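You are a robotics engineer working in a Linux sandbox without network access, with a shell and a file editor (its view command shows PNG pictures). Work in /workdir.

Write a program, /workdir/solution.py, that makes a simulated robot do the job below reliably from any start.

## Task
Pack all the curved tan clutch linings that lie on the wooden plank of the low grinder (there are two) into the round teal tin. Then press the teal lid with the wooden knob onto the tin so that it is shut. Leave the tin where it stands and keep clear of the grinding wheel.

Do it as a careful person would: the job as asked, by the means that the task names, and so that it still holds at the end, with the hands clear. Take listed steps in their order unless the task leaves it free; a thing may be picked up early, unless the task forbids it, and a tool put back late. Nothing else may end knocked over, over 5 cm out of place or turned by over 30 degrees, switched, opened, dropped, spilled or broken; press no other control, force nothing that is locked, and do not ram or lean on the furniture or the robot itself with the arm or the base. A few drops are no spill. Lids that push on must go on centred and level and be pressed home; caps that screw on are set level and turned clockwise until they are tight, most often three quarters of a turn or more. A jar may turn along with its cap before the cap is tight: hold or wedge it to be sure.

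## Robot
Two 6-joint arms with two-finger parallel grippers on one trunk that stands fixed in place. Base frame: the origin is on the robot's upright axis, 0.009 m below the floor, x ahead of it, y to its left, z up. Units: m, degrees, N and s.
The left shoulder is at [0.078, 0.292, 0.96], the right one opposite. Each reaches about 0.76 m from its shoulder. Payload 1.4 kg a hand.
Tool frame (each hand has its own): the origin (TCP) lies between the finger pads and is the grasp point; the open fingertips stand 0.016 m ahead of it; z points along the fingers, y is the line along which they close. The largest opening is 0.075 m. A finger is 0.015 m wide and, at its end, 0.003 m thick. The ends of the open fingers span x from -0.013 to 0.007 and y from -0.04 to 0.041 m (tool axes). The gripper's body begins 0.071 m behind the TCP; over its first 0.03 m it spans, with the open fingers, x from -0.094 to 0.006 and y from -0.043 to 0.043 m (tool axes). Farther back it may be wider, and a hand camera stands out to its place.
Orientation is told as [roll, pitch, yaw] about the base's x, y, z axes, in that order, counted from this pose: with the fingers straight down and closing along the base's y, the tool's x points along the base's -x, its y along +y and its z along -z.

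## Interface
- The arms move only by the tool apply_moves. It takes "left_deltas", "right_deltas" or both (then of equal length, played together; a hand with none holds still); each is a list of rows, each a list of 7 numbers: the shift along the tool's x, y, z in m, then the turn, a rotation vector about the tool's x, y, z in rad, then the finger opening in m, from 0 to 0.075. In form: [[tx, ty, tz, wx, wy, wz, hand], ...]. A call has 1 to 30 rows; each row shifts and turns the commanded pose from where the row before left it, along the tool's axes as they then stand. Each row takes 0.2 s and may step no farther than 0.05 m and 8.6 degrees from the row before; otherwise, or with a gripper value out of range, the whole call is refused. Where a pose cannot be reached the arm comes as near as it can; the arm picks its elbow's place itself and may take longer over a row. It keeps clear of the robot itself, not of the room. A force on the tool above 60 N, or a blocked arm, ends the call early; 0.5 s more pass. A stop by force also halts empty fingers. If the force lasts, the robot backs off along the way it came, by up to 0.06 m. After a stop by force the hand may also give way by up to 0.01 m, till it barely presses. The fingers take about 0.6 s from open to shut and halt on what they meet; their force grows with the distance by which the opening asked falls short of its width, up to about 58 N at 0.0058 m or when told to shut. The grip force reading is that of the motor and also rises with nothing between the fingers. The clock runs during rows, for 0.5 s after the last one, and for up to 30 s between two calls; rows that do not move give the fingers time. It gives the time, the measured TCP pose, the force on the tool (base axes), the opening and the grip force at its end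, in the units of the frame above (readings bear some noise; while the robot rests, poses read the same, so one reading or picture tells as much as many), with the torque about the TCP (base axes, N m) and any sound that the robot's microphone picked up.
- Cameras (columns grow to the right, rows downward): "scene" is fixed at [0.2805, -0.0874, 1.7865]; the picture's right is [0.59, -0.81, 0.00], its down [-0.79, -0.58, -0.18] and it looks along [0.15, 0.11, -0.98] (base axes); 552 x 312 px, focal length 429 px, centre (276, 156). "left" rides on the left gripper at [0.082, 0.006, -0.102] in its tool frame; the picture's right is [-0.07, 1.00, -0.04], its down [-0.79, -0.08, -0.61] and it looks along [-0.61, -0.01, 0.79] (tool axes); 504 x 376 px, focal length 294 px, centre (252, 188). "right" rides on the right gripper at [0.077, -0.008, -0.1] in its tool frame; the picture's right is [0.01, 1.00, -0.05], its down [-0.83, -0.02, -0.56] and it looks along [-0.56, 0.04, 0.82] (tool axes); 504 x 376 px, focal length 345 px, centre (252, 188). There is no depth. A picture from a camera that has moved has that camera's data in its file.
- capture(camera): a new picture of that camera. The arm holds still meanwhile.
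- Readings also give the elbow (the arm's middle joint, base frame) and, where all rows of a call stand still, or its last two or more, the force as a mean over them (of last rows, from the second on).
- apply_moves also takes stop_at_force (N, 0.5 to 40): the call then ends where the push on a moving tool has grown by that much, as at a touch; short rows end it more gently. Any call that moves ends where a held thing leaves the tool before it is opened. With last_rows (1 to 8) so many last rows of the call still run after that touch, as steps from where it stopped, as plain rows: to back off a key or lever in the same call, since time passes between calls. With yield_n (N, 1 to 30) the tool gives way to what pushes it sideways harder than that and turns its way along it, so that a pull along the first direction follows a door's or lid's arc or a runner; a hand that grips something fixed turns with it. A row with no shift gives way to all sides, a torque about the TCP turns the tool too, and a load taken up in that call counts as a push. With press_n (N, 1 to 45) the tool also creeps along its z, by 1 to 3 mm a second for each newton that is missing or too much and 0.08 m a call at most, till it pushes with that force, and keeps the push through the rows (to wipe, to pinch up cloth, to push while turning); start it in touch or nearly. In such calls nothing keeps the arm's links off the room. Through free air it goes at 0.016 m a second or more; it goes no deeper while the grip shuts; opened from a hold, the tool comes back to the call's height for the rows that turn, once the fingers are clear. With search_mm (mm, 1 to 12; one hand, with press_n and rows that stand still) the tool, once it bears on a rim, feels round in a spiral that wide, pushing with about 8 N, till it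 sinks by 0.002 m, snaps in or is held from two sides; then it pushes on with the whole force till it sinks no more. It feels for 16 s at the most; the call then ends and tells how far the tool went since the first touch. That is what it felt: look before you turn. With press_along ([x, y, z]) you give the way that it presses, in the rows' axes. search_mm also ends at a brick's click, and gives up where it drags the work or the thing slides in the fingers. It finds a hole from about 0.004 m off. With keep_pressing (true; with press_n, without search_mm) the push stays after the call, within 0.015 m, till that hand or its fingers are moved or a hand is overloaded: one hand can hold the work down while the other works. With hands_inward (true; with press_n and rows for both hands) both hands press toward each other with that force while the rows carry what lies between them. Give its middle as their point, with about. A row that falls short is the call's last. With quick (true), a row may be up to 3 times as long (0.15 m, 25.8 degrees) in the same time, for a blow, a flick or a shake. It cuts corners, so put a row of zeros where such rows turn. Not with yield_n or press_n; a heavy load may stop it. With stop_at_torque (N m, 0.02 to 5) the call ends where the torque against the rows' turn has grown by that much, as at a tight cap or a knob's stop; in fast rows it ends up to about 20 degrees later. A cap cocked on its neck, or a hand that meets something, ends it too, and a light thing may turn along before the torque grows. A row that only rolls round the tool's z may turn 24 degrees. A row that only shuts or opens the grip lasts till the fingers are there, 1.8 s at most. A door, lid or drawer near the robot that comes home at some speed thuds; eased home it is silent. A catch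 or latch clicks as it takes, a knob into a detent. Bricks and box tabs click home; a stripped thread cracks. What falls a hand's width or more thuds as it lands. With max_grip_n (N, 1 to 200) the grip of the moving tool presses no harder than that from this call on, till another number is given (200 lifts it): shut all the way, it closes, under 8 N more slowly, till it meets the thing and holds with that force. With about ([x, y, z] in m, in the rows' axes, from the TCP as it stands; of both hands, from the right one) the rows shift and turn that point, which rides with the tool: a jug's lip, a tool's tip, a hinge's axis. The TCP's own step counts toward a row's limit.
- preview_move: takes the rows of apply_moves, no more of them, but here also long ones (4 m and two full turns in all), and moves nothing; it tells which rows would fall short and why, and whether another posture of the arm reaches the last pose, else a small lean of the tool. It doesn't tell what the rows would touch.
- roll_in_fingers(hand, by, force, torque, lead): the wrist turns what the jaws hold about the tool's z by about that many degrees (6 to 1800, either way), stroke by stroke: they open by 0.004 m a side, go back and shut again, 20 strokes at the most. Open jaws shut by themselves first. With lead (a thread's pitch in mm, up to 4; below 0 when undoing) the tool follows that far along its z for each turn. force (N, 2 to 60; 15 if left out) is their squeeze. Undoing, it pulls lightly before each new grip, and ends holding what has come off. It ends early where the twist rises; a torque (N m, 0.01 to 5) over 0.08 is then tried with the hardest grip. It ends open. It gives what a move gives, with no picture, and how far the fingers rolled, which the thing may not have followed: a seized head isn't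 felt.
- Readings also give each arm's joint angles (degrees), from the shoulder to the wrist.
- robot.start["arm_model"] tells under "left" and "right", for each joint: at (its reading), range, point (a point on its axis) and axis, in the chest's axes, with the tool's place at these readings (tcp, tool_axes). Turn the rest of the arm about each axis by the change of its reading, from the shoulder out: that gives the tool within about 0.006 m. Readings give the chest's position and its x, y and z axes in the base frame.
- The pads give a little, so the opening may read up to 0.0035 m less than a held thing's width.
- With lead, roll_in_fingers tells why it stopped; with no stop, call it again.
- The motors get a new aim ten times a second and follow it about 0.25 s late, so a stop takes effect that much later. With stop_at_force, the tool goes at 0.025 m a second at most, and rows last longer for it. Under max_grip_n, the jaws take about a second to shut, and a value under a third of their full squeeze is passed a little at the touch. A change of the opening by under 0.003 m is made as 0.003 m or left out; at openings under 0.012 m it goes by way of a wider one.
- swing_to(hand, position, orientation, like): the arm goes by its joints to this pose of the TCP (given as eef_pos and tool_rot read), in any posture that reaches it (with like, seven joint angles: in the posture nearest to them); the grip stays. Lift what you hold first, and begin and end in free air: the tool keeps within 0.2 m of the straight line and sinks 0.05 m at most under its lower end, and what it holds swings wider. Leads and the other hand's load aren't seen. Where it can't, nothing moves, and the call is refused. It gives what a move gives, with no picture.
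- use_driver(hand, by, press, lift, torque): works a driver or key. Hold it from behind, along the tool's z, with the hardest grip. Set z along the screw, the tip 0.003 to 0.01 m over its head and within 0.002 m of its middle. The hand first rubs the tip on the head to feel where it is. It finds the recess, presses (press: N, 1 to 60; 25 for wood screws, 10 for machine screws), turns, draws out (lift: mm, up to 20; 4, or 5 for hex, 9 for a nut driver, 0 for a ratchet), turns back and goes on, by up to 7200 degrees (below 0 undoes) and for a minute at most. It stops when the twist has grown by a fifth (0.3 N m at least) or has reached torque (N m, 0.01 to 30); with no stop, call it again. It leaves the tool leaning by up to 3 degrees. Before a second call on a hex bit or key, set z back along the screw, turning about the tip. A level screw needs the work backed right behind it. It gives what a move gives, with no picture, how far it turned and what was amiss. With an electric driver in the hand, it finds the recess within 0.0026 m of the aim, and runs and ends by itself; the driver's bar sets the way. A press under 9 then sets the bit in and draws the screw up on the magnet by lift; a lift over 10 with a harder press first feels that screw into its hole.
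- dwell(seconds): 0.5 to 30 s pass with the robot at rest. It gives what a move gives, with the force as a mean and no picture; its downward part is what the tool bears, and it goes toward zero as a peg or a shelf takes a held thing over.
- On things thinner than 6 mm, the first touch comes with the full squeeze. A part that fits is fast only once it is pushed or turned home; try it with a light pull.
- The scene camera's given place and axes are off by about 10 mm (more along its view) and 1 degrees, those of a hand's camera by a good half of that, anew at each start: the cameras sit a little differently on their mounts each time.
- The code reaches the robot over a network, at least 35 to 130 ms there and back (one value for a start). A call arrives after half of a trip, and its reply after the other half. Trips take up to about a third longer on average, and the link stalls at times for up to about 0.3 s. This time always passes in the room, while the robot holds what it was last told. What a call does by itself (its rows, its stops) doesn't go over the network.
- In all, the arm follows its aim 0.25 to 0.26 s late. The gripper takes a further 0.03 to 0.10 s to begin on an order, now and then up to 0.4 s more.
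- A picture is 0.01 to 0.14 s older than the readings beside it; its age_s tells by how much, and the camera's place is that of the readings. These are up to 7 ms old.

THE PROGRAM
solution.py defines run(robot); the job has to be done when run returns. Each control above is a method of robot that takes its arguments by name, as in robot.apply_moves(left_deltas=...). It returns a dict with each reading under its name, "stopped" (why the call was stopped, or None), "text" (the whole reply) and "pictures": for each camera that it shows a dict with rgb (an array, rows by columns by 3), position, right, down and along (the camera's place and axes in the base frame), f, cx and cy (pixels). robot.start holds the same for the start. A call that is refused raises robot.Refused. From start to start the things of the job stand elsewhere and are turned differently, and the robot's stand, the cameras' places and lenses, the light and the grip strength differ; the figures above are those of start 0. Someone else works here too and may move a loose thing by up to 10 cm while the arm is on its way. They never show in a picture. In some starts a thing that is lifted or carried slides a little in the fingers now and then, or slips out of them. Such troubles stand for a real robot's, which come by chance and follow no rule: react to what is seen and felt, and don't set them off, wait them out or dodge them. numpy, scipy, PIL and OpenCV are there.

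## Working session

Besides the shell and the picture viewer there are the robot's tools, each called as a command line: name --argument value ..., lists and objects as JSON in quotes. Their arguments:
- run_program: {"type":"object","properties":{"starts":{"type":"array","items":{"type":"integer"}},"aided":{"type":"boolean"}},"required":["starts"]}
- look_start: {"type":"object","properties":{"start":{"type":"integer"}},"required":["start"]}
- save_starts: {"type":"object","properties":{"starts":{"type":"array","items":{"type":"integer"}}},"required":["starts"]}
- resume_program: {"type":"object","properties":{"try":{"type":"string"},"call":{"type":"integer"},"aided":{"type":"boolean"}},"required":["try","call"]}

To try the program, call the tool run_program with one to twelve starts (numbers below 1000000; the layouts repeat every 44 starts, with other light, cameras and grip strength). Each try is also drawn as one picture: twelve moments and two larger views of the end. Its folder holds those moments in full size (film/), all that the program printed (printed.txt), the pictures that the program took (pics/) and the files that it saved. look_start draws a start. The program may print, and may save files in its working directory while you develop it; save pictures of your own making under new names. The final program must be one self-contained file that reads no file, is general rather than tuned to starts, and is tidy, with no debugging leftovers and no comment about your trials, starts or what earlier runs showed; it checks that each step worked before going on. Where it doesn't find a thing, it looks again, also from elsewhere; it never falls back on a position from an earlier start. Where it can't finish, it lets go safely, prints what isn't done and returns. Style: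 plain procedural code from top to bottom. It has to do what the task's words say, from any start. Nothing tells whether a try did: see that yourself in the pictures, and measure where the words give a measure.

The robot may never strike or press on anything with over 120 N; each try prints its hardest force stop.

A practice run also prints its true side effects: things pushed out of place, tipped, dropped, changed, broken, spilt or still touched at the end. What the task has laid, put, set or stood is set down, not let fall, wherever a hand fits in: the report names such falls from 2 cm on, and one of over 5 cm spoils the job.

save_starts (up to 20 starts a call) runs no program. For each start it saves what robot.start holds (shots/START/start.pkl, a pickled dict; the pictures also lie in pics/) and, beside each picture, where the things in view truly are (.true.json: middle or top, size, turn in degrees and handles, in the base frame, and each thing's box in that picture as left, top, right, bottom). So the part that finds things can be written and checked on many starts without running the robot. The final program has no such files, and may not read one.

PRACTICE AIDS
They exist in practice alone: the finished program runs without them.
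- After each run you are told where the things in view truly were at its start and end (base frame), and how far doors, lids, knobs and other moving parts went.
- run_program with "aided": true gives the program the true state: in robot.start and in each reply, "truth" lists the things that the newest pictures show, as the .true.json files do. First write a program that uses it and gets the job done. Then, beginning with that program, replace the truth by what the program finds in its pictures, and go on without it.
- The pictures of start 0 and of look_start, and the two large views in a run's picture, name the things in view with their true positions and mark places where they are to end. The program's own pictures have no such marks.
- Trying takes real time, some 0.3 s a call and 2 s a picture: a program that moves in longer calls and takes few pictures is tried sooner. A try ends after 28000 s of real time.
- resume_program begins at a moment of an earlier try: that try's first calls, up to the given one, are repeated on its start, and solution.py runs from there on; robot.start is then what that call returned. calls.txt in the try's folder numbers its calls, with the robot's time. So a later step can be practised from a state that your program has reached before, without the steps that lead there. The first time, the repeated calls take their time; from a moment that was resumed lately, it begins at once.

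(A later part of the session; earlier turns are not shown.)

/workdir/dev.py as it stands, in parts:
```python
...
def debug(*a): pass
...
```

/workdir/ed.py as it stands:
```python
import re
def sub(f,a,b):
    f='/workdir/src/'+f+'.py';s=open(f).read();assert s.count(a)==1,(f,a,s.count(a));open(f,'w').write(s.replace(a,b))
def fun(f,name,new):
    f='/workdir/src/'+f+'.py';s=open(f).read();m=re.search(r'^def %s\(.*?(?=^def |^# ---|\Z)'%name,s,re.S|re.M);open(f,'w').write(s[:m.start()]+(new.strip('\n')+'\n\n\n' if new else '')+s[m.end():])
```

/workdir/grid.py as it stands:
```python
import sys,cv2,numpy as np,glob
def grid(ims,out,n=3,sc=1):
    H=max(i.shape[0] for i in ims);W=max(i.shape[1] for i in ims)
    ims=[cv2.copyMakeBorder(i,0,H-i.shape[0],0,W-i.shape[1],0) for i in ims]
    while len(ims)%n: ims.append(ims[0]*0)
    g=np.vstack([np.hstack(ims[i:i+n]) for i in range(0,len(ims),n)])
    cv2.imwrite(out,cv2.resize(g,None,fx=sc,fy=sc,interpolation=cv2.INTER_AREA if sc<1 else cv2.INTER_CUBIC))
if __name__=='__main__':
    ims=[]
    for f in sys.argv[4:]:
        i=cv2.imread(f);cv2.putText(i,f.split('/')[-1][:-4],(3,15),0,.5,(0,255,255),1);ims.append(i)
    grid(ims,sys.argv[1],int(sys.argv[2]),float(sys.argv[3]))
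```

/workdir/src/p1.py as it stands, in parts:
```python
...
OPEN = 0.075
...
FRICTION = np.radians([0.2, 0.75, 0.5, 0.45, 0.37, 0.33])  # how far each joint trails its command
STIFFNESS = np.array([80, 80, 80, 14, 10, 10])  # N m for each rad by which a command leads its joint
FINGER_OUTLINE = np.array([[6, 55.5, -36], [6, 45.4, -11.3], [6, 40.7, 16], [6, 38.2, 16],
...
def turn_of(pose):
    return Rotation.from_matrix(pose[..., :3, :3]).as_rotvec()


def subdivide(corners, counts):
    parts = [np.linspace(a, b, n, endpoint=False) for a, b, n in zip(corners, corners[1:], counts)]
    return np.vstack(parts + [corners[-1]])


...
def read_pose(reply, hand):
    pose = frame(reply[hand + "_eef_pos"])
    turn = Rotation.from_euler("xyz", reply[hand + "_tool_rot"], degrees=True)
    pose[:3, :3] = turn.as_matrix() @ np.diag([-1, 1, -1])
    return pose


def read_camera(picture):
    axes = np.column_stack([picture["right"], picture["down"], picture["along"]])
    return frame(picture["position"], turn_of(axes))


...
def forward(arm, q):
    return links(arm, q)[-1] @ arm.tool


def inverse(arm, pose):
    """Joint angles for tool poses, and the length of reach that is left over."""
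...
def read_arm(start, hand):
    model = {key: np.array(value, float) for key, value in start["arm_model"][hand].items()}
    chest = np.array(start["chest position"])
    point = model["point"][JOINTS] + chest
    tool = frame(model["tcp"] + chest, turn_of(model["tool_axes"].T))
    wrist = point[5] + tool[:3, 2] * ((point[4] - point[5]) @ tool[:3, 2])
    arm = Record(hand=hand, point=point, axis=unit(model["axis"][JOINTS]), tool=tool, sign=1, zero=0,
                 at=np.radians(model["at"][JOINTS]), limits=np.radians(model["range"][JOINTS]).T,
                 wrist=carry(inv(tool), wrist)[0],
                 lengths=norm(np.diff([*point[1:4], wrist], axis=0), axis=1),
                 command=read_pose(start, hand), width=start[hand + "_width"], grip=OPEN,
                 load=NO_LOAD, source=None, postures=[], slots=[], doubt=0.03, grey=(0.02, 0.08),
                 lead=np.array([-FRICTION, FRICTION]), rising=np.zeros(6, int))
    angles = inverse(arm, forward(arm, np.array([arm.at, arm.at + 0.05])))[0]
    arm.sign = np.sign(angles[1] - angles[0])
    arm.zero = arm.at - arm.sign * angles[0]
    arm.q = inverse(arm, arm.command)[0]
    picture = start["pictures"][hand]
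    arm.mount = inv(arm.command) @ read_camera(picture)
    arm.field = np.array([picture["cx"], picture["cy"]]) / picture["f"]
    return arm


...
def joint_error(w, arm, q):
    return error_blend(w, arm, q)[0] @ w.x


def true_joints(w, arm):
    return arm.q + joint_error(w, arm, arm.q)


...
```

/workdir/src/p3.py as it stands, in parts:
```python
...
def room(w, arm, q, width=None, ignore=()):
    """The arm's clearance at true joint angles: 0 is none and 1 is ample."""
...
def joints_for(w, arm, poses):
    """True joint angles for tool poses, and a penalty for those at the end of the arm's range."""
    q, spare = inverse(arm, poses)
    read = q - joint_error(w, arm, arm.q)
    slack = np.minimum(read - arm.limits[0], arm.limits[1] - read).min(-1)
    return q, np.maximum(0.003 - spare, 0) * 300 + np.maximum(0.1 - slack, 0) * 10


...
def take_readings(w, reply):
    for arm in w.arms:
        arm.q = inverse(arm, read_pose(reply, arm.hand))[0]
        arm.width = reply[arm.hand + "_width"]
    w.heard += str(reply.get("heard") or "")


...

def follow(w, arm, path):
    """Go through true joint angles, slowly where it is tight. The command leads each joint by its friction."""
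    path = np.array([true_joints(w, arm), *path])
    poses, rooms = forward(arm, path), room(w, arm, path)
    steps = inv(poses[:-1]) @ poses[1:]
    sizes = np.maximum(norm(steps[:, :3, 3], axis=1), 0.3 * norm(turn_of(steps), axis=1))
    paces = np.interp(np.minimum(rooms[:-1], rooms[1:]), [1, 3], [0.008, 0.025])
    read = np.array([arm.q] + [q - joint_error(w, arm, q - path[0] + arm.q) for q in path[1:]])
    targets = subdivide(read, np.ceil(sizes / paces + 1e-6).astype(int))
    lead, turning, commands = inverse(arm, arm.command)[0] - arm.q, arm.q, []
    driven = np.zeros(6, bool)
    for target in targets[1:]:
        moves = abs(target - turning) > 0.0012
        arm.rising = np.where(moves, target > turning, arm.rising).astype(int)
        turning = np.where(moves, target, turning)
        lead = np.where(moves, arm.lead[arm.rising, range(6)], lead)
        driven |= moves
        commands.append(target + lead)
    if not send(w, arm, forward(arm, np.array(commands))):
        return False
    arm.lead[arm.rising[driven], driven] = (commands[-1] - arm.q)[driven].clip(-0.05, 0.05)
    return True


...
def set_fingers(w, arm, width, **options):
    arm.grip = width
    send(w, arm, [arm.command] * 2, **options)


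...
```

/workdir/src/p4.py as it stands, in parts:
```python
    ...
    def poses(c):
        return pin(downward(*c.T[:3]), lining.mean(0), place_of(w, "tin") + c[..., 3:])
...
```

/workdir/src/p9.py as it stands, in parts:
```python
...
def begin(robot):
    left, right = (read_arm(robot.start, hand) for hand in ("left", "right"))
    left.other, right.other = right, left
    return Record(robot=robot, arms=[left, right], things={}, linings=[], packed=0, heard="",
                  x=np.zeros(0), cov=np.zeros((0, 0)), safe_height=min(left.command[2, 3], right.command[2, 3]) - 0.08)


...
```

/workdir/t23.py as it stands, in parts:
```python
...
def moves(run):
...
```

```bash
cd /workdir; ls; ls runs | tail -30; cat replay.py snap.py dev.py; tail -75 runs/016_start22/dbg.txt 2>/dev/null | cut -c1-220
```

```text
align.py
align2.py
common.py
dev.py
e_.py
ed.py
err1.py
err2.py
err3.py
err4.py
err5.py
exp
feas.py
fr.py
g1.py
grid.py
kin.py
mk.sh
mkres.py
mont.py
mounts.pkl
o0.txt
o1.txt
pics
plan.py
replay.py
runs
sfm.py
shots
snap.py
snaps
solution.py
src
src_old1
start0
t1.py
t10.py
t11.py
t12.py
t13.py
t14.py
t15.py
t16.py
t17.py
t18.py
t19.py
t2.py
t20.py
t21.py
t22.py
t23.py
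t3.py
t4.py
t5.py
t6.py
t7.py
t8.py
t9.py
tab.py
tab2.py
top.py
tracked.pkl
view
views.pkl
004_start25
005_start0
006_start0
007_start11
007_start25
007_start3
008_start1
008_start18
008_start21
008_start22
008_start31
008_start40
009_start7
010_start3
010_start7
011_start7
012_start7
013_start7
014_start7
015_start7
016_start0
016_start22
016_start7
# python3 -i style: replay(run, upto) re-runs a run's own solution.py against its log and returns the frames at that call
import pickle,os,sys,tempfile
class Stop(BaseException): pass
def replay(run,upto):
    L=pickle.load(open(run+'/log.pkl','rb'));G={'__name__':'sol'};exec(compile(open(run+'/solution.py').read(),run+'/solution.py','exec'),G);frames={}
    class Fake:
        start=L[0][2];Refused=KeyError;i=0
        def __getattr__(s,n):
            def f(**k):
                s.i+=1
                if s.i>upto or s.i>=len(L):
                    fr=sys._getframe(1)
                    while fr: frames.setdefault(fr.f_code.co_name,dict(fr.f_locals));fr=fr.f_back
                    raise Stop
                assert L[s.i][0]==n,(s.i,n);G['LOG'].append(L[s.i]);return L[s.i][2]
            return f
    G['debug']=lambda *a:None;G['debug_track']=lambda **k:None
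    try: G['real_run'](Fake())
    except Stop: pass
    G['w']=G['WORLD'][0];G['L']=L
    return G,frames
# snapshots of the state before each look of a run -> snaps/RUN.pkl
import pickle,os,sys,copy,numpy as np
class Stop(BaseException): pass
def snap(run):
    L=pickle.load(open(run+'/log.pkl','rb'));G={'__name__':'sol'};exec(compile(open(run+'/solution.py').read(),run+'/solution.py','exec'),G);S={}
    class Fake:
        start=L[0][2];Refused=KeyError;i=0
        def __getattr__(s,n):
            def f(**k):
                s.i+=1
                if s.i>=len(L) or L[s.i][0]!=n: raise Stop
                if n=='capture' and sys._getframe(2).f_code.co_name=='look':
                    w=G['WORLD'][0];w.robot=None;S[s.i]=(pickle.dumps(w),k['camera'],L[s.i][2]['pictures'][k['camera']]);w.robot=s
                G['LOG'].append(L[s.i]);return L[s.i][2]
            return f
    G['debug']=lambda *a:None;G['debug_track']=lambda **k:None
    try: G['real_run'](Fake())
    except Stop: pass
    os.makedirs('snaps',exist_ok=True);pickle.dump(S,open('snaps/'+os.path.basename(run)+'.pkl','wb'));print(run,len(S))
for r in sys.argv[1:]: snap(r)
import glob,pickle,json,os,sys,time
def debug_track(**k): pass
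def debug(*a): pass
for f_ in sorted(glob.glob('/workdir/src/p*.py')): exec(compile(open(f_).read(),f_,'exec'))
np.set_printoptions(precision=4,suppress=True,linewidth=200)
STARTS=sorted(int(x) for x in os.listdir('/workdir/shots'))
def load(s):
    d=pickle.load(open(f'/workdir/shots/{s}/start.pkl','rb'));th=[]
    for c in ['scene','left','right']:
        for t in json.load(open(f'/workdir/shots/{s}/pics/000_{c}.true.json'))['things']:
            if not any(t['centre']==u['centre'] for u in th): th.append(t)
    return d,th
def truth(th):
    tin=[t for t in th if t['name']=='packing tin'][0];a=np.radians(tin['yaw']+31.4);u=polar(1,a,0);v=np.cross(UP,u)
    o=np.r_[tin['centre'][:2],tin['foot_top_z'][0]]
    r=dict(tin=np.r_[o,0,0,0],lid=np.r_[o+.0225*u+.115*v,0,0,0],grinder=np.r_[o+.137*u-.009*v,0,0,a],lin=[])
    for t in th:
        if t['name']=='lid': r['lid'][:3]=np.r_[t['centre'][:2],t['foot_top_z'][0]]
        if t['name']=='low grinder wheel': r['grinder'][:2]=t['pivot'][:2]
        if t['name']=='clutch lining': r['lin'].append(np.r_[t['centre'][:2],t['foot_top_z'][0],np.radians(t['yaw'])])
    return r
def montage(ims,out,n):
    h=max(i.shape[0] for i in ims);w=max(i.shape[1] for i in ims);M=np.zeros((h*((len(ims)+n-1)//n),w*n,3),'u1')
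    for k,i in enumerate(ims): M[k//n*h:k//n*h+i.shape[0],k%n*w:k%n*w+i.shape[1]]=i
    cv2.imwrite(out,M)
def jac(arm,q):
    P=forward(arm,q);Q=forward(arm,q+1e-5*np.eye(6))
    return np.hstack([(Q-P)[:,:3,3],turn_of(Q@inv(P))]).T/1e-5
def plot(panels,out,W=1300,H=170):
    ims=[]
    for P in panels:
        P=np.array(P);im=np.full((H,W,3),255,'u1');lo,hi=P.min(),P.max();Y=lambda v:H-6-(v-lo)/(hi-lo+1e-9)*(H-12)
        cv2.line(im,(0,int(Y(0))),(W,int(Y(0))),(200,200,200));cv2.line(im,(0,H-1),(W,H-1),(0,0,0))
        for p,c in zip(P,[(0,0,0),(0,0,255),(255,0,0),(0,160,0),(200,0,200),(0,160,200)]):
            pts=np.int32(np.column_stack([np.linspace(50,W-5,len(p)),Y(p)]));cv2.polylines(im,[pts],False,c,1,16)
            for q in pts: cv2.circle(im,q.tolist(),2,c,-1)
        cv2.putText(im,'%.2f'%hi,(0,12),0,.4,(0,0,0));cv2.putText(im,'%.2f'%lo,(0,H-5),0,.4,(0,0,0));ims.append(im)
    cv2.imwrite(out,np.vstack(ims))
[71 t=149]   glide [13.1  4.8  0.8] 3.0
[72 t=150]   glide [-5.9 -4.   8.4] 1.4
[73 t=151]   glide [-0.5 -3.3 -4. ] 0.5
[74 t=151] look right ['lid', 'tin'] hand shift [ 1.  -1.3 -0.8] tin:0.56/64/0.20 lid:0.87/45/0.37
[74 t=151]   fit [113.2  32.5 -49.9] tilt [0. 0.]
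[74 t=151] hold right [ 0.7326  0.8985 -0.0009  0.0061 -0.2096] 0.38
[75 t=153] route 1 4 enough 2.0 got 2.7 ends 2.7 2.1
[77 t=158] look right ['lid'] hand shift [-2.8  3.8 -1. ] lid:0.87/45/0.33
[77 t=158]   glide [  7.3  -1.  -26.9] 1.2
[78 t=160]   glide [-3.1  0.7 -3. ] 0.5
[79 t=160]   glide [-2.5 -1.8 -4. ] 1.1
[80 t=162]   glide [-2.5 -1.4 -2.9] 0.7
[82 t=162] look right ['lid'] hand shift [-5.   3.  -5.2] lid:0.78/40/0.41
[82 t=162]   glide [ 2.1 -4.2  0.4] 0.7
[83 t=164]   glide [ 1.6 -1.1  1.1] 0.2
[84 t=165]   glide [-0.6 -1.3 -1.7] 0.3
[85 t=165]   glide [0.1 0.2 1.5] 0.5
[86 t=167] knob width 0.02
[86 t=167]   glide [ 0.  0. 20.] 0.0
[87 t=168]   glide [11.1  1.7 14.9] 2.3
[88 t=169]   glide [-1.3  0.9 -3. ] 0.4
[88 t=169] route 7 2 enough 2.0 got 2.6 ends 2.1 2.2
[89 t=174] route 1 1 enough 2.0 got 3.1 ends 9.5 3.1
[91 t=179] look right ['lid', 'tin'] hand shift [ 0.5 -0.8 -1.6] tin:0.59/37/0.47 lid:0.69/62/0.31
[92 t=179] look left ['lid', 'tin'] hand shift [-4.3  0.7 -1.2] tin:0.88/64/0.22 lid:0.98/62/0.39
[92 t=179]   fit [ 6.2 -0.5 10.3] tilt [-2.6 -1.3]
[92 t=179]   fit [ 6.2 -0.5 10.3] tilt [-2.6 -1.3]
[92 t=179]   glide [-4.3  1.4 -5.4] 2.9
[93 t=181]   glide [1.6 3.7 3.8] 1.2
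[94 t=182]   glide [-2.1  0.7 -0.8] 0.4
[95 t=183]   glide [ 1.5 -1.1  0.9] 0.8
[97 t=183] look right ['lid'] hand shift [-0.1 -0.1 -0. ] lid:0.83/58/0.36
[98 t=183] look left ['lid', 'tin'] hand shift [-0.5  0.7  0.5] tin:0.87/52/0.30 lid:1.00/58/0.36
[98 t=183]   fit [ 0.3 -1.3  3.5] tilt [-0.5 -0.1]
[98 t=183]   fit [ 0.3 -1.3  3.5] tilt [-0.5 -0.1]
[100 t=185] look right ['lid'] hand shift [0.1 0.  0. ] lid:0.85/60/0.22
[101 t=185] look left ['lid', 'tin'] hand shift [-0.1 -0.1  0. ] tin:0.91/46/0.22 lid:1.00/52/0.37
[101 t=185]   fit [6.9 2.2 0.8] tilt [-0.2 -0.5]
[101 t=185]   fit [6.9 2.2 0.8] tilt [-0.2 -0.5]
[101 t=185]   glide [-6.7 -1.8  2.5] 0.5
[102 t=187]   glide [2.5 1.4 2.2] 0.4
[103 t=188]   glide [2.9 1.1 2.6] 0.3
[104 t=188]   glide [0.2 1.1 0.5] 0.5
[106 t=189] look right ['lid'] hand shift [-0. -0. -0.] lid:0.73/59/0.30
[107 t=189] look left ['lid'] hand shift [-0.  -0.1  0. ] tin:0.29/38/1.62 lid:0.96/45/0.21 tin:0.92/37/0.20
[107 t=189] route 1 1 enough 2.0 got 2.8 ends 2.9 3.2
[109 t=192] look right ['lid'] hand shift [-0. -0. -0.] lid:0.68/59/0.34
[110 t=192] look left ['grinder', 'lid', 'tin'] hand shift [-0.7  0.8 -5.9] grinder:1.00/35/0.15 tin:0.95/37/0.27 lid:0.96/46/0.19
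[110 t=192]   fit [-0.4  0.2  0.6] tilt [ 0.3 -0.3]
[110 t=192]   fit [-0.4  0.2  0.6] tilt [ 0.3 -0.3]
[112 t=194] look right ['lid', 'tin'] hand shift [0.1 0.3 0.3] tin:0.55/40/0.71 lid:0.51/45/0.63
[113 t=194] look left ['grinder', 'tin'] hand shift [ 0.4 -0.3  0.8] grinder:1.00/35/0.21 tin:0.89/35/0.19 lid:0.37/43/1.40 lid:0.35/43/1.50
[113 t=194]   fit [ 4.5  2.9 -3.5] tilt [-0.3  0.1]
[113 t=194]   fit [ 4.5  2.9 -3.5] tilt [-0.3  0.1]
[115 t=196] look right ['tin'] hand shift [0.3 0.2 0.4] tin:0.54/39/0.35 lid:0.37/41/0.32 lid:0.41/41/0.35
[116 t=196] look left ['grinder', 'tin'] hand shift [ 0. -0. -0.] grinder:1.00/35/0.20 tin:0.90/39/0.22 lid:0.31/36/1.27 lid:0.28/36/1.40
[116 t=196] route 1 1 enough 2.0 got 3.1 ends 3.1 4.0
[118 t=199] second search found lid
[118 t=199] look right ['lid', 'tin'] hand shift [ 0.  0. -0.] tin:0.68/38/0.40 lid:0.48/44/0.30 lid:0.55/42/0.51
[119 t=199] look left ['grinder', 'tin'] hand shift [ 0.8 -0.3 -1.1] grinder:1.00/18/0.19 tin:0.89/38/0.18 lid:0.47/40/0.90 lid:0.44/41/0.86
[119 t=199]   fit [ 4.   2.  -6.4] tilt [-3.3 -2.5]
[120 t=202] press 5 moved [-1.7  1.3 -1.7] F [1.1 0.8 6.7] lead [-0.   2.6  1.2  4.4 -0.  -0. ] dq [ 0.1  0.4  0.2 -1.  -0.2  0.2] tau [-0.04  4.    2.45  1.4  -0.01  0.01]
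[121 t=204] press 10 moved [-3.3  0.9 -3.8] F [-0.7  0.2 11.6] lead [-0.1  4.2  2.   8.6 -0.1 -0.2] dq [ 0.2  0.7  0.5 -1.6 -0.3  0.4] tau [-0.3   6.03  3.09  1.95  0.05  0.  ]
[122 t=207] press 15 moved [-5.7  1.5 -6.8] F [-1.3  0.3 16.2] lead [-0.1  5.7  2.7 13.1  0.1 -0.2] dq [ 0.2  1.2  0.8 -2.5 -0.6  0.5] tau [-0.53  8.31  4.17  2.69  0.11 -0.01]
[123 t=209] press 20 moved [-8.   2.2 -9.2] F [-3.6 -2.5 22.3] lead [-0.2  7.3  3.6 17.1  0.5 -0.2] dq [ 0.3  1.5  0.9 -3.  -1.1  0.6] tau [ 0.07 10.41  4.45  3.17 -0.07  0.04]
[124 t=211] press 3 moved [ 1.   1.7 -1.1] F [-3.8 -1.8  6.9] lead [0.2 1.5 1.1 3.9 0.4 0.1] dq [-0.1  0.7 -0.  -1.9 -0.6 -0. ] tau [-0.3   2.41  0.33  0.52  0.06 -0.01]
[125 t=212] HEARD snap
[125 t=212]   glide [ 0.  0. 30.] 0.0
[126 t=214]   glide [-3.5  0.1 -2.7] 0.6
[127 t=215] route 1 1 enough 2.0 got 2.9 ends 4.2 9.8
[128 t=220] route 1 1 enough 2.0 got 11.8 ends 13.7 11.8
[130 t=222] look left ['grinder', 'lid', 'tin'] hand shift [1.1 1.6 2. ] grinder:0.90/31/0.18 tin:0.80/41/0.23 lid:0.96/52/0.26
[130 t=222]   fit [ -0.1   1.6 -12.7] tilt [-0.7 -0.7]
[130 t=222] route 1 1 enough 2.0 got 9.8 ends 12.5 9.8
[131 t=228] end real 318 s
```

```bash
cd /workdir; ls exp; for r in 009 010 011 012 013 014 015; do echo == $r; grep -c . runs/${r}_start7/calls.txt; grep -h -i "press_n\|search_mm" runs/${r}_start7/calls.txt | cut -c1-200 | head -3; done; tail -40 runs/016_start0/dbg.txt | cut -c1-200
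```

```text
e1.py
e2.py
e3.py
e4.py
e5.py
e6.py
head.py
state.py
== 009
54
== 010
60
== 011
== 012
112
== 013
47
== 014
59
== 015
52
[66 t=127]   glide [ 1.1  3.2 -0.5] 0.5
[67 t=128]   glide [-2.3  3.3 -2.7] 0.5
[68 t=129]   glide [-2.   1.3 -1.2] 0.9
[69 t=130]   glide [-2.3  1.  -2.2] 0.3
[71 t=132] knob width 0.0203
[71 t=132]   glide [ 0.  0. 20.] 0.0
[72 t=133]   glide [ 9.9 -3.7 14. ] 2.0
[73 t=134]   glide [-4.5  1.7 -6.4] 0.9
[73 t=134] route 1 2 enough 2.0 got 2.0 ends 3.0 2.2
[74 t=137] route 1 1 enough 2.0 got 5.8 ends 9.5 5.8
[76 t=142] look left ['grinder', 'lid'] hand shift [ 0.8 -0.5 -0.3] grinder:0.88/17/0.20 lid:0.90/60/0.27
[77 t=142] look right ['lid', 'tin'] hand shift [ 2.7 -0.7  2.1] tin:0.67/64/0.23 lid:0.72/61/0.36
[77 t=142]   fit [-3.   0.8 11.1] tilt [-0.5  0.2]
[77 t=142]   fit [-3.   0.8 11.1] tilt [-0.5  0.2]
[77 t=142]   glide [ 3.4 -0.9 -7.8] 0.5
[78 t=144]   glide [ 0.2 -2.6  1.7] 0.4
[79 t=145]   glide [-1.9  1.2 -1.9] 0.2
[80 t=146]   glide [ 3.7 -2.   1.5] 0.2
[82 t=146] look left ['lid'] hand shift [-0.  0. -0.] lid:0.84/56/0.31
[83 t=146] look right ['lid', 'tin'] hand shift [-0.1  0.1  0.1] tin:0.71/59/0.24 lid:0.70/61/0.20
[83 t=146]   fit [-0.8  0.3  4.3] tilt [ 0.3 -0.3]
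[83 t=146]   fit [-0.8  0.3  4.3] tilt [ 0.3 -0.3]
[85 t=148] look left ['lid'] hand shift [0. 0. 0.] lid:0.89/45/0.24
[86 t=148] look right ['lid', 'tin'] hand shift [0.  0.1 0. ] tin:0.56/43/0.17 lid:0.61/46/0.18
[86 t=148]   fit [-0.6  1.9 -7.7] tilt [ 0.4 -0.2]
[87 t=151] press 5 moved [-2.   0.7 -5.6] F [ 1.9 -1.3  2.9] lead [-0.1  1.6  0.9  1.9  0.   0.1] dq [-0.   0.7  0.  -0.5 -0.2 -0.2] tau [-0.04  2.25  1.74  0.82  0.01  0.  ]
[88 t=153] HEARD snap
[88 t=153] press 10 moved [-3.5  1.4 -8.3] F [-2.6  2.4 10.7] lead [-0.1  3.3  1.5  4.8 -0.1  0.2] dq [ 0.   1.   0.4 -1.1 -0.2 -0.3] tau [ 0.34  4.46  1.49  0.44 -0.12  0.03]
[89 t=155] press 15 moved [-4.6  2.4 -9.2] F [-2.5  1.5 14.4] lead [-0.   5.1  2.7  6.5 -0.1  0.2] dq [-0.   1.   0.2 -0.5 -0.3 -0.3] tau [-0.04  6.54  2.71  0.95 -0.01  0.01]
[90 t=158] press 20 moved [ -6.2   3.1 -11.3] F [-0.8  1.1 20.1] lead [-0.1  6.9  3.   9.8 -0.1  0.2] dq [ 0.   1.1  0.9 -1.5 -0.3 -0.2] tau [ 0.27 10.    4.89  1.95 -0.11  0.04]
[91 t=160] press 26 moved [ -8.8   5.4 -13.9] F [-4.1  2.1 26. ] lead [ 0.   9.   4.  12.1 -0.   0.3] dq [-0.1  1.2  1.1 -1.1 -0.4 -0.3] tau [-0.23 11.88  5.01  1.81  0.04  0.  ]
[92 t=162] press 3 moved [-1.2  1.3 -6.7] F [-3.8  2.   3.9] lead [0.  0.7 0.3 1.6 0.1 0.2] dq [-0.1  0.9  0.2 -1.2 -0.2 -0.3] tau [-0.19  0.67 -0.68 -0.49  0.05 -0.02]
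[93 t=163]   glide [ 0.  0. 30.] 0.0
[94 t=164]   glide [-4.6  2.5 -5.3] 0.7
[94 t=164] route 1 1 enough 2.0 got 4.0 ends 4.0 9.8
[95 t=169] route 1 1 enough 2.0 got 4.1 ends 6.5 4.1
[97 t=171] look right ['lid', 'tin'] hand shift [-0.7  0.7  0.2] tin:0.54/50/0.24 lid:0.57/56/0.17
[97 t=171]   fit [  0.5   3.3 -14.9] tilt [ 0.3 -1.4]
[97 t=171] route 1 1 enough 2.0 got 5.8 ends 5.8 9.8
[98 t=176] end real 227 sgrep: runs/011_start7/calls.txt: No such file or directory
grep: runs/011_start7/calls.txt: No such file or directory
```

```bash
cd /workdir; grep -l "search_mm" runs/*/solution.py; grep -n "press_n" runs/*/solution.py | cut -c1-220; cat t23.py
```

```text
runs/010_start3/solution.py:1007:        o = send(w, arm, [arm.command] * 10, press_n=n, press_along=(tool_pose(w, arm)[:3, :3].T @ -UP).tolist()); debug(o['text'])
runs/010_start7/solution.py:1007:        o = send(w, arm, [arm.command] * 10, press_n=n, press_along=(tool_pose(w, arm)[:3, :3].T @ -UP).tolist()); debug(o['text'])
from dev import *
def moves(run):
    L=pickle.load(open(run+'/log.pkl','rb'));out={'left':[],'right':[]}
    for h in out:
        a=read_arm(L[0][2],h);q0=a.q
        for i,(n,k,o) in enumerate(L):
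            if n!='apply_moves': continue
            if 'press_n' in k or o['stopped'] or 'out of reach' in o['text']: break
            if h+'_deltas' in k:
                C=[a.command]
                for r in k[h+'_deltas']: C.append(C[-1]@frame(r[:3],r[3:6]))
                a.command=C[-1];C=inverse(a,np.array(C))[0];q=inverse(a,read_pose(o,h))[0]
                if abs(C[-1]-q).max()>np.radians(4) and 0: break
                out[h].append((i,np.degrees(C),np.degrees(q0),np.degrees(q),a));q0=q
    return out
if __name__=='__main__':
  M=moves(sys.argv[1])[sys.argv[2]]
  np.set_printoptions(formatter={'float':lambda v:'%5.1f'%v})
  for i,C,q0,q,a in M[int(sys.argv[3]):]: print('%3d'%i,'%2d'%(len(C)-1),'el%3d'%q[2],'dcmd',(C[-1]-C[0])[1:4],'last',(C[-1]-C[-2])[1:4],'dq',(q-q0)[1:4],'lead',(C[-1]-q)[1:4])
```

```bash
cd /workdir; for s in 3 7; do grep -v "^left_\|^right_\|^chest\|^t:" runs/010_start$s/dbg.txt | tail -32 | cut -c1-260; echo; done; sed -n 995,1020p runs/010_start7/solution.py
```

```text
[37 t=56]   glide [-2.2  1.3 -1.6] 0.5
[39 t=57] look right ['grinder', 'lid', 'tin'] hand shift [0. 0. 0.] grinder:0.97/34/0.19 tin:0.61/62/0.20 lid:0.69/62/0.21
[39 t=57] watch lid-rim [-1.7  1.4  0.6] tilt [ 0.1 -0.1] F=[0.3, 0.3, 1.5] T=[0.06, 0.03, -0.06] lead=[ 0.22  0.65  0.05 -0.12  0.19  0.19] w=0.0205 []
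[40 t=58] down -0.002 lid-rim [-0.3 -0.1 -0.6] tilt [ 0. -0.] F=[-5.1, 3.1, 3.4] T=[0.01, -0.01, -0.05] lead=[ 0.18  0.9  -0.07 -0.29  0.16  0.17] w=0.0205 []
[41 t=58] look right ['grinder', 'lid', 'tin'] hand shift [ 0. -0. -0.] grinder:0.97/34/0.20 tin:0.62/64/0.19 lid:0.68/62/0.20
[41 t=58] watch lid-rim [0.3 0.2 0. ] tilt [-0.3 -0.1] F=[-5.1, 3.1, 3.4] T=[0.01, -0.01, -0.05] lead=[ 0.18  0.9  -0.07 -0.29  0.16  0.17] w=0.0205 []
[42 t=59] down -0.006 lid-rim [ 0.7  0.3 -8.2] tilt [-0.4 -0.1] F=[-1.1, 1.3, 1.8] T=[0.02, -0.02, 0.03] lead=[ 0.17  0.48  0.07 -0.08  0.03  0.15] w=0.0205 []
[43 t=59] look right ['grinder', 'lid', 'tin'] hand shift [-0.  0.  0.] grinder:1.00/31/0.20 tin:0.53/64/0.21 lid:0.65/62/0.21
[43 t=59] watch lid-rim [ 0.9 -0.4 -8.1] tilt [-0.4 -0.1] F=[-1.1, 1.3, 1.8] T=[0.02, -0.02, 0.03] lead=[ 0.17  0.48  0.07 -0.08  0.03  0.15] w=0.0205 []
[44 t=60] down -0.01 lid-rim [ 0.5 -0.1 -9.1] tilt [-0.4  0. ] F=[-1.6, 1.1, 3.4] T=[0.07, 0.03, 0.03] lead=[ 0.18  0.65 -0.25  0.17  0.19  0.22] w=0.0205 []
[45 t=60] look right ['grinder', 'lid', 'tin'] hand shift [-0.  0.  0.] grinder:1.00/31/0.20 tin:0.53/64/0.18 lid:0.60/62/0.22
[45 t=60] watch lid-rim [ 0.5 -0.4 -9.2] tilt [-0.3 -0.1] F=[-1.6, 1.1, 3.4] T=[0.07, 0.03, 0.03] lead=[ 0.18  0.65 -0.25  0.17  0.19  0.22] w=0.0205 []
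[46 t=63] t: 62.8
left joints allow a turn about the tool's z of: [110.0, -120.0]
heard: snap
[46 t=63] press 10 lid-rim [  5.2  -3.4 -15.8] tilt [-0.6 -0. ] F=[-9.7, 6.8, 14.0] T=[-0.16, -0.11, -0.02] lead=[ 0.15 -1.2   1.96  0.11  0.09  0.19] w=0.0205 []
[47 t=63] look right ['grinder', 'lid', 'tin'] hand shift [-0.1  0.   0. ] grinder:1.00/30/0.18 tin:0.59/64/0.39 lid:0.77/61/0.20
[47 t=63] watch lid-rim [  3.1  -1.6 -15. ] tilt [-0.6  0.1] F=[-9.7, 6.8, 14.0] T=[-0.16, -0.11, -0.02] lead=[ 0.15 -1.2   1.96  0.11  0.09  0.19] w=0.0205 []
[48 t=66] t: 65.6
left joints allow a turn about the tool's z of: [90.0, -120.0]
[48 t=66] press 25 lid-rim [ 23.  -13.9 -15.7] tilt [-2.7  1.5] F=[-7.6, 5.5, 23.4] T=[0.12, 0.31, 0.0] lead=[ 0.25 -3.77  6.84  0.41  0.08  0.14] w=0.0205 []
[49 t=66] look right ['grinder', 'lid'] hand shift [-0. -0.  0.] grinder:1.00/30/0.20 lid:0.76/51/0.18 tin:0.55/64/0.24
[49 t=66] watch lid-rim [ 22.5 -14.8 -15. ] tilt [-1.1  0.1] F=[-7.6, 5.5, 23.4] T=[0.12, 0.31, 0.0] lead=[ 0.25 -3.77  6.84  0.41  0.08  0.14] w=0.0205 []
[50 t=68] t: 68.3
left hand out of reach, approached as far as the arm can: row 8 (row 8: the arm would meet the robot's body; short by 0.0 m and 0.0 degrees)
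left joints allow a turn about the tool's z of: [0.0, -120.0]
[50 t=68] press 45 lid-rim [ 66.7 -43.3 -16.2] tilt [-7.9  4.5] F=[-9.1, 6.1, 31.6] T=[0.52, 0.85, 0.02] lead=[ 0.29 -9.4  15.38  5.61  0.06  0.42] w=0.0205 []
[51 t=68] look right ['grinder', 'lid'] hand shift [-0. -0.  0.] grinder:1.00/29/0.20 lid:0.85/27/0.22 tin:0.58/64/0.37
[51 t=68] watch lid-rim [ 66.  -43.4 -16.3] tilt [-7.8  3.8] F=[-9.1, 6.1, 31.6] T=[0.52, 0.85, 0.02] lead=[ 0.29 -9.4  15.38  5.61  0.06  0.42] w=0.0205 []
[52 t=70] open lid-rim [ 66.  -43.4 -16.3] tilt [-7.8  3.8] F=[-12.9, 6.9, 28.5] T=[0.14, -0.29, 0.06] lead=[  0.2  -10.33  15.26  10.05  -1.17   0.87] w=0.0449 []
[52 t=70]   glide [ 0.  0. 40.] 0.0
[52 t=70] end real 111 s

[46 t=64] look right ['grinder', 'lid', 'tin'] hand shift [0. 0. 0.] grinder:0.79/19/0.19 tin:0.53/64/0.21 lid:0.60/62/0.37
[46 t=64] watch lid-rim [ 0.1  0.2 -7.5] tilt [ 0.1 -0.9] F=[-3.3, 3.3, 2.4] T=[-0.01, -0.03, -0.02] lead=[-0.03  0.45 -0.38 -0.26  0.12  0.06] w=0.0203 []
[47 t=64] down -0.01 lid-rim [ -0.4  -0.2 -10.9] tilt [ 0.2 -1. ] F=[-3.2, 2.6, 3.2] T=[0.02, 0.03, -0.03] lead=[-0.07  0.38 -0.43 -0.51  0.09 -0.34] w=0.0203 []
[48 t=64] look right ['grinder', 'lid'] hand shift [ 0. -0.  0.] grinder:0.79/19/0.20 tin:0.48/64/0.20 lid:0.55/62/0.44 tin:0.48/64/0.23
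[48 t=64] watch lid-rim [  0.2   0.4 -11.1] tilt [-0.3 -1.1] F=[-3.2, 2.6, 3.2] T=[0.02, 0.03, -0.03] lead=[-0.07  0.38 -0.43 -0.51  0.09 -0.34] w=0.0203 []
[49 t=67] t: 67.0
left hand out of reach, approached as far as the arm can: row 7 (row 7: the arm would meet the robot's body; short by 0.0 m and 0.0 degrees)
left joints allow a turn about the tool's z of: [0.0, -110.0]
[49 t=67] press 10 lid-rim [ 13.5  -9.  -15.7] tilt [-2.2  0.2] F=[-6.1, 5.6, 10.2] T=[0.18, 0.31, 0.0] lead=[-0.08 -2.5   3.28  0.98 -0.02 -0.26] w=0.0203 []
[50 t=67] look right ['grinder', 'lid'] hand shift [0. 0. 0.] grinder:0.79/19/0.20 tin:0.03/64/5.00 lid:0.69/54/0.21 tin:0.62/64/0.24
[50 t=67] watch lid-rim [ 14.1  -9.  -14.7] tilt [-0.8 -0.4] F=[-6.1, 5.6, 10.2] T=[0.18, 0.31, 0.0] lead=[-0.08 -2.5   3.28  0.98 -0.02 -0.26] w=0.0203 []
[51 t=68] t: 68.2
left hand out of reach, approached as far as the arm can: row 1 (row 1: the arm would meet the robot's body; short by 0.0 m and 0.0 degrees)
left joints allow a turn about the tool's z of: [0.0, -110.0]
heard: snap
[51 t=68] press 25 lid-rim [ 15.6 -10.3 -14.3] tilt [-1.  -0.3] F=[-3.8, 2.8, 7.7] T=[0.16, 0.11, 0.03] lead=[-0.12 -2.68  3.61  1.13 -0.09 -0.24] w=0.0203 []
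[52 t=68] look right ['grinder', 'lid', 'tin'] hand shift [ 0.1 -0.   0. ] grinder:0.79/19/0.20 tin:0.66/64/0.67 lid:0.74/62/0.31
[52 t=68] watch lid-rim [  3.   -0.5 -14.3] tilt [-0.9 -0.4] F=[-3.8, 2.8, 7.7] T=[0.16, 0.11, 0.03] lead=[-0.12 -2.68  3.61  1.13 -0.09 -0.24] w=0.0203 []
[53 t=69] t: 69.3
left hand out of reach, approached as far as the arm can: row 1 (row 1: the arm would meet the robot's body; short by 0.0 m and 0.0 degrees)
left joints allow a turn about the tool's z of: [0.0, -110.0]
[53 t=69] press 45 lid-rim [  3.   -0.6 -14.3] tilt [-0.9 -0.4] F=[-4.0, 2.5, 6.5] T=[0.15, 0.13, 0.08] lead=[-0.13 -2.69  3.63  1.12 -0.1  -0.25] w=0.0203 []
[54 t=69] look right ['grinder', 'lid', 'tin'] hand shift [ 0.  0. -0.] grinder:0.79/19/0.00 tin:0.62/64/0.36 lid:0.74/62/0.26
[54 t=69] watch lid-rim [  2.   -0.  -14.4] tilt [-0.9 -0.3] F=[-4.0, 2.5, 6.5] T=[0.15, 0.13, 0.08] lead=[-0.13 -2.69  3.63  1.12 -0.1  -0.25] w=0.0203 []
[55 t=72] open lid-rim [  2.   -0.  -14.4] tilt [-0.9 -0.3] F=[1.2, -1.3, 0.0] T=[0.01, 0.0, -0.03] lead=[-0.16 -2.52  3.56  1.24  0.06 -0.23] w=0.0454 []
[55 t=72]   glide [ 0.  0. 40.] 0.0
[56 t=73]   glide [-5.8  3.6 16.4] 1.6
[57 t=75]   glide [13.4 -6.7 25.6] 2.8
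[58 t=76]   glide [-9.4  6.7  4.4] 2.3
[60 t=77] look right ['grinder', 'lid', 'tin'] hand shift [-0.1 -0.1  0. ] grinder:0.79/19/0.00 tin:0.64/64/0.40 lid:0.76/66/0.25
[60 t=77] end lid-rim [  2.4   0.4 -14.5] tilt [-0.9 -0.5] F=[5.5, -3.1, -5.7] T=[0.05, -0.02, -0.06] lead=[-0.28 -5.31  2.57  2.63 -0.23 -0.21] w=0.0454 []
[60 t=77] end real 116 s

    def rep(tag):
        o = [o for n, k, o in LOG if 'left_wrist_force' in o][-1]
        debug(f"{tag} {lid_state(w)} F={o['left_wrist_force']} T={o['left_ft_torque']} lead={np.degrees(inverse(arm, arm.command)[0] - arm.q).round(2)} w={arm.width} {[l for l in o['text'].splitlines() if 'ound' in l or 'click' in l]}")
    glide(w, arm, lid_goal(w, arm, 0.012), 0.003)
    for h in (0.005, 0.002):
        look(w, arm); rep('own'); look(w, watcher); rep('watch')
        glide(w, arm, lid_goal(w, arm, h), 0.0007)
    look(w, watcher); rep('watch')
    goal = lid_goal(w, arm, 0)
    for h in (-0.002, -0.006, -0.01):
        follow(w, arm, [inverse(arm, frame(h * UP) @ goal)[0]]); loosen(w, "lid", 0.001, 0.001, 0.02); loosen(w, "tin", 0.001); rep(f'down {h}'); look(w, watcher); rep('watch')
    for n in (10, 25, 45):
        o = send(w, arm, [arm.command] * 10, press_n=n, press_along=(tool_pose(w, arm)[:3, :3].T @ -UP).tolist()); debug(o['text'])
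        loosen(w, "lid", 0.002, 0.002, 0.04); loosen(w, "tin", 0.002); rep(f'press {n}'); look(w, watcher); rep('watch')
    let_go_of_lid(w, arm); rep('open')
    glide(w, arm, frame(0.04 * UP) @ tool_pose(w, arm), 0.01); look(w, watcher); rep('end')


import pickle, time, traceback
np.set_printoptions(precision=4, suppress=True, linewidth=200)
LOG = []; TRACKS = []; T0 = time.time(); CLOCK = [0]; WORLD = []
def debug_track(**k): TRACKS.append(k)
def debug(text, w=None, view=None):
    if view is not None:
        im = np.ascontiguousarray(LOG[-1][2]['pictures'][view.arm.hand]['rgb'][..., ::-1]); C = inv(camera_pose(view, w.x))
        def dot(q, c):
```

```bash
cd /workdir; cat > t24.py <<'E'
from t23 import *
D=[]
for r in sorted(glob.glob('runs/*')):
    if not os.path.exists(r+'/log.pkl') or r[5:8] not in ('008','009','010','016'): continue
    for h,M in moves(r).items():
        seq=[]
        for i,C,q0,q,a in M:
            # direction of last move & whether driven
            d=np.zeros(6);
            for j in range(6):
                c=C[:,j];ext=c[-1]
                # final monotone run length
                k=len(c)-1;s=np.sign(c[-1]-c[-2])
                while k>0 and (c[k]-c[k-1])*s>=-1e-3: k-=1
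                if abs(c[-1]-c[k])>(0.25 if k==0 and abs(q[j]-q0[j])>.1 else 2.5): d[j]=s
            if abs(C[-1]-q).max()<3: seq.append((d,C[-1]-q,q,a))
        D.append(seq)
pickle.dump(D,open('leads.pkl','wb'))
for j in range(6):
    print(j,[ (s,len(v),np.mean(v).round(2),np.std(v).round(2)) for s in (-1,1) for v in [[l[j] for q in D for d,l,_,_ in q if d[j]==s]]])
mean=np.array([[np.mean([l[j] for q in D for d,l,_,_ in q if d[j]==s]) for j in range(6)] for s in (-1,1)])
for g,h in [(1,0),(.5,0),(.3,0),(.2,0),(.5,.25),(.3,.15),(.3,-.1),(.2,-.1),(0,0)]:
    E=[[] for _ in range(6)]
    for seq in D:
        L=mean.copy()
        for d,l,q,a in seq:
            for j in range(6):
                if d[j]:
                    k=int(d[j]>0);e=l[j]-L[k,j];E[j].append(e);L[k,j]+=g*e;L[1-k,j]+=h*e
    print(g,h,[np.mean(np.abs(e)).round(3) for e in E])
E
OMP_NUM_THREADS=1 python3 t24.py | sed 's/np.float64//g'
```

```text
0 [(-1, 146, (-0.19), (0.16)), (1, 135, (0.18), (0.15))]
1 [(-1, 138, (-0.84), (0.41)), (1, 189, (0.75), (0.32))]
2 [(-1, 179, (-0.47), (0.57)), (1, 151, (0.38), (0.49))]
3 [(-1, 166, (-0.35), (0.44)), (1, 168, (0.37), (0.48))]
4 [(-1, 121, (-0.3), (0.2)), (1, 145, (0.35), (0.21))]
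5 [(-1, 157, (-0.27), (0.22)), (1, 125, (0.28), (0.2))]
1 0 [(0.137), (0.293), (0.456), (0.424), (0.202), (0.198)]
0.5 0 [(0.119), (0.26), (0.391), (0.369), (0.177), (0.171)]
0.3 0 [(0.115), (0.256), (0.377), (0.358), (0.17), (0.163)]
0.2 0 [(0.114), (0.256), (0.376), (0.355), (0.166), (0.161)]
0.5 0.25 [(0.117), (0.257), (0.383), (0.37), (0.175), (0.17)]
0.3 0.15 [(0.114), (0.253), (0.369), (0.355), (0.168), (0.163)]
0.3 -0.1 [(0.116), (0.26), (0.389), (0.365), (0.171), (0.164)]
0.2 -0.1 [(0.115), (0.262), (0.39), (0.36), (0.169), (0.162)]
0 0 [(0.118), (0.271), (0.383), (0.346), (0.162), (0.163)]
```

```bash
cd /workdir; cp -r src src_old2; cat > e_.py <<'E'
from ed import *
sub('p1',"STIFFNESS = np.array([80, 80, 80, 14, 10, 10])","STIFFNESS = np.array([80, 80, 80, 11, 10, 10])")
sub('p1',"""def subdivide(corners""",'''def steps_between(poses):
    """Shifts and rotation vectors from each pose to the next."""
    steps = inv(poses[:-1]) @ poses[1:]
    return steps[:, :3, 3], turn_of(steps)


def subdivide(corners''')
sub('p1',"""                 command=read_pose(start, hand), width=start[hand + "_width"], grip=OPEN,
""","""                 width=start[hand + "_width"], grip=OPEN,
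""")
sub('p1',"    arm.q = inverse(arm, arm.command)[0]\n","    arm.q = arm.aim = inverse(arm, read_pose(start, hand))[0]\n")
sub('p1',"inv(arm.command) @ read_camera(picture)","inv(read_pose(start, hand)) @ read_camera(picture)")
sub('p9',"min(left.command[2, 3], right.command[2, 3]) - 0.08)","lowest - 0.08)")
sub('p9',"    return Record(robot","    lowest = min(robot.start[\"left_eef_pos\"][2], robot.start[\"right_eef_pos\"][2])\n    return Record(robot")
fun('p3','send','''
def in_steps(arm, path, pace):
    """Fill in a path of joint angles so that the tool goes no farther than the pace from one to the next."""
    shifts, turns = steps_between(forward(arm, path))
    return subdivide(path, 1 + np.int32(np.maximum(norm(shifts, axis=1), 0.3 * norm(turns, axis=1)) / pace))


def send(w, arm, aims, **options):
    """Command these joint angles, one a row. If they are cut short, the arm is told to stay where it is."""
    shifts, turns = steps_between(forward(arm, in_steps(arm, np.array([arm.aim, *aims]), 0.035)))
    rows = np.column_stack([shifts, turns, np.full(len(turns), arm.grip)]).tolist()
    arm.aim = aims[-1]
    for first in range(0, len(rows), 30):
        reply = w.robot.apply_moves(**{arm.hand + "_deltas": rows[first:first + 30]}, **options)
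        take_readings(w, reply)
        if reply.get("heard"): debug(f"HEARD {reply['heard']}")  # DEV
        if reply["stopped"] or "out of reach" in reply["text"]:
            debug(f"STOPPED {reply['stopped']} {[l for l in reply['text'].splitlines() if 'out of reach' in l]}")  # DEV
            arm.aim = arm.q
            with suppress(w.robot.Refused):
                take_readings(w, w.robot.swing_to(hand=arm.hand, position=reply[arm.hand + "_eef_pos"],
                                                  orientation=reply[arm.hand + "_tool_rot"],
                                                  like=reply[arm.hand + "_joint angles"]))
            return False
    return True
''')
fun('p3','follow','''
def follow(w, arm, path):
    """Go through true joint angles, slowly where it is tight. The command leads each joint by its friction."""
    path = np.array([true_joints(w, arm), *path])
    rooms = room(w, arm, path)
    paces = np.interp(np.minimum(rooms[:-1], rooms[1:]), [1, 3], [0.008, 0.025])
    read = np.array([arm.q] + [q - joint_error(w, arm, q - path[0] + arm.q) for q in path[1:]])
    lead, turning, aims, driven = arm.aim - arm.q, arm.q, [], np.zeros(6, bool)
    for target in in_steps(arm, read, paces)[1:]:
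        moves = abs(target - turning) > DEAD_BAND
        arm.rising = np.where(moves, target > turning, arm.rising).astype(int)
        turning = np.where(moves, target, turning)
        lead = np.where(moves, arm.lead[arm.rising, range(6)], lead)
        driven |= moves
        aims.append(target + lead)
    if not send(w, arm, aims):
        return False
    arm.lead[arm.rising[driven], driven] += 0.3 * (read[-1] - arm.q)[driven].clip(-0.012, 0.012)
    return True
''')
sub('p1',"STIFFNESS =","DEAD_BAND = np.array([1.2, 2, 2, 4, 3, 5]) / 1000  # joint moves too small to be worth a change of lead\nSTIFFNESS =")
sub('p3',"send(w, arm, [arm.command] * 2, **options)","send(w, arm, [arm.aim] * 2, **options)")
sub('p3',"    return q, np.maximum(0.003 - spare, 0) * 300 + np.maximum(0.1 - slack, 0) * 10","    return q, (np.maximum(0.003 - spare, 0) * 300 + np.maximum(1 - spare / 0.06, 0).clip(0, 1) ** 2 * 0.5\n               + np.maximum(0.1 - slack, 0) * 10)")
E
python3 e_.py; grep -n "command" src/*.py | grep -v '"""' | cut -c1-140; python3 grid.py view/a.jpg 3 1 runs/016_start22/v1{09,10,12,13,18,19}_*.jpg
```

```text
src/p1.py:37:FRICTION = np.radians([0.2, 0.75, 0.5, 0.45, 0.37, 0.33])  # how far each joint trails its command
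src/p1.py:39:STIFFNESS = np.array([80, 80, 80, 11, 10, 10])  # N m for each rad by which a command leads its joint
src/p5.py:102:    loose, start = inverse(arm, arm.command)[0], forward(arm, arm.q)
src/p5.py:105:        ramp = np.linspace(inverse(arm, arm.command)[0], loose - force * yielding, 9)
```

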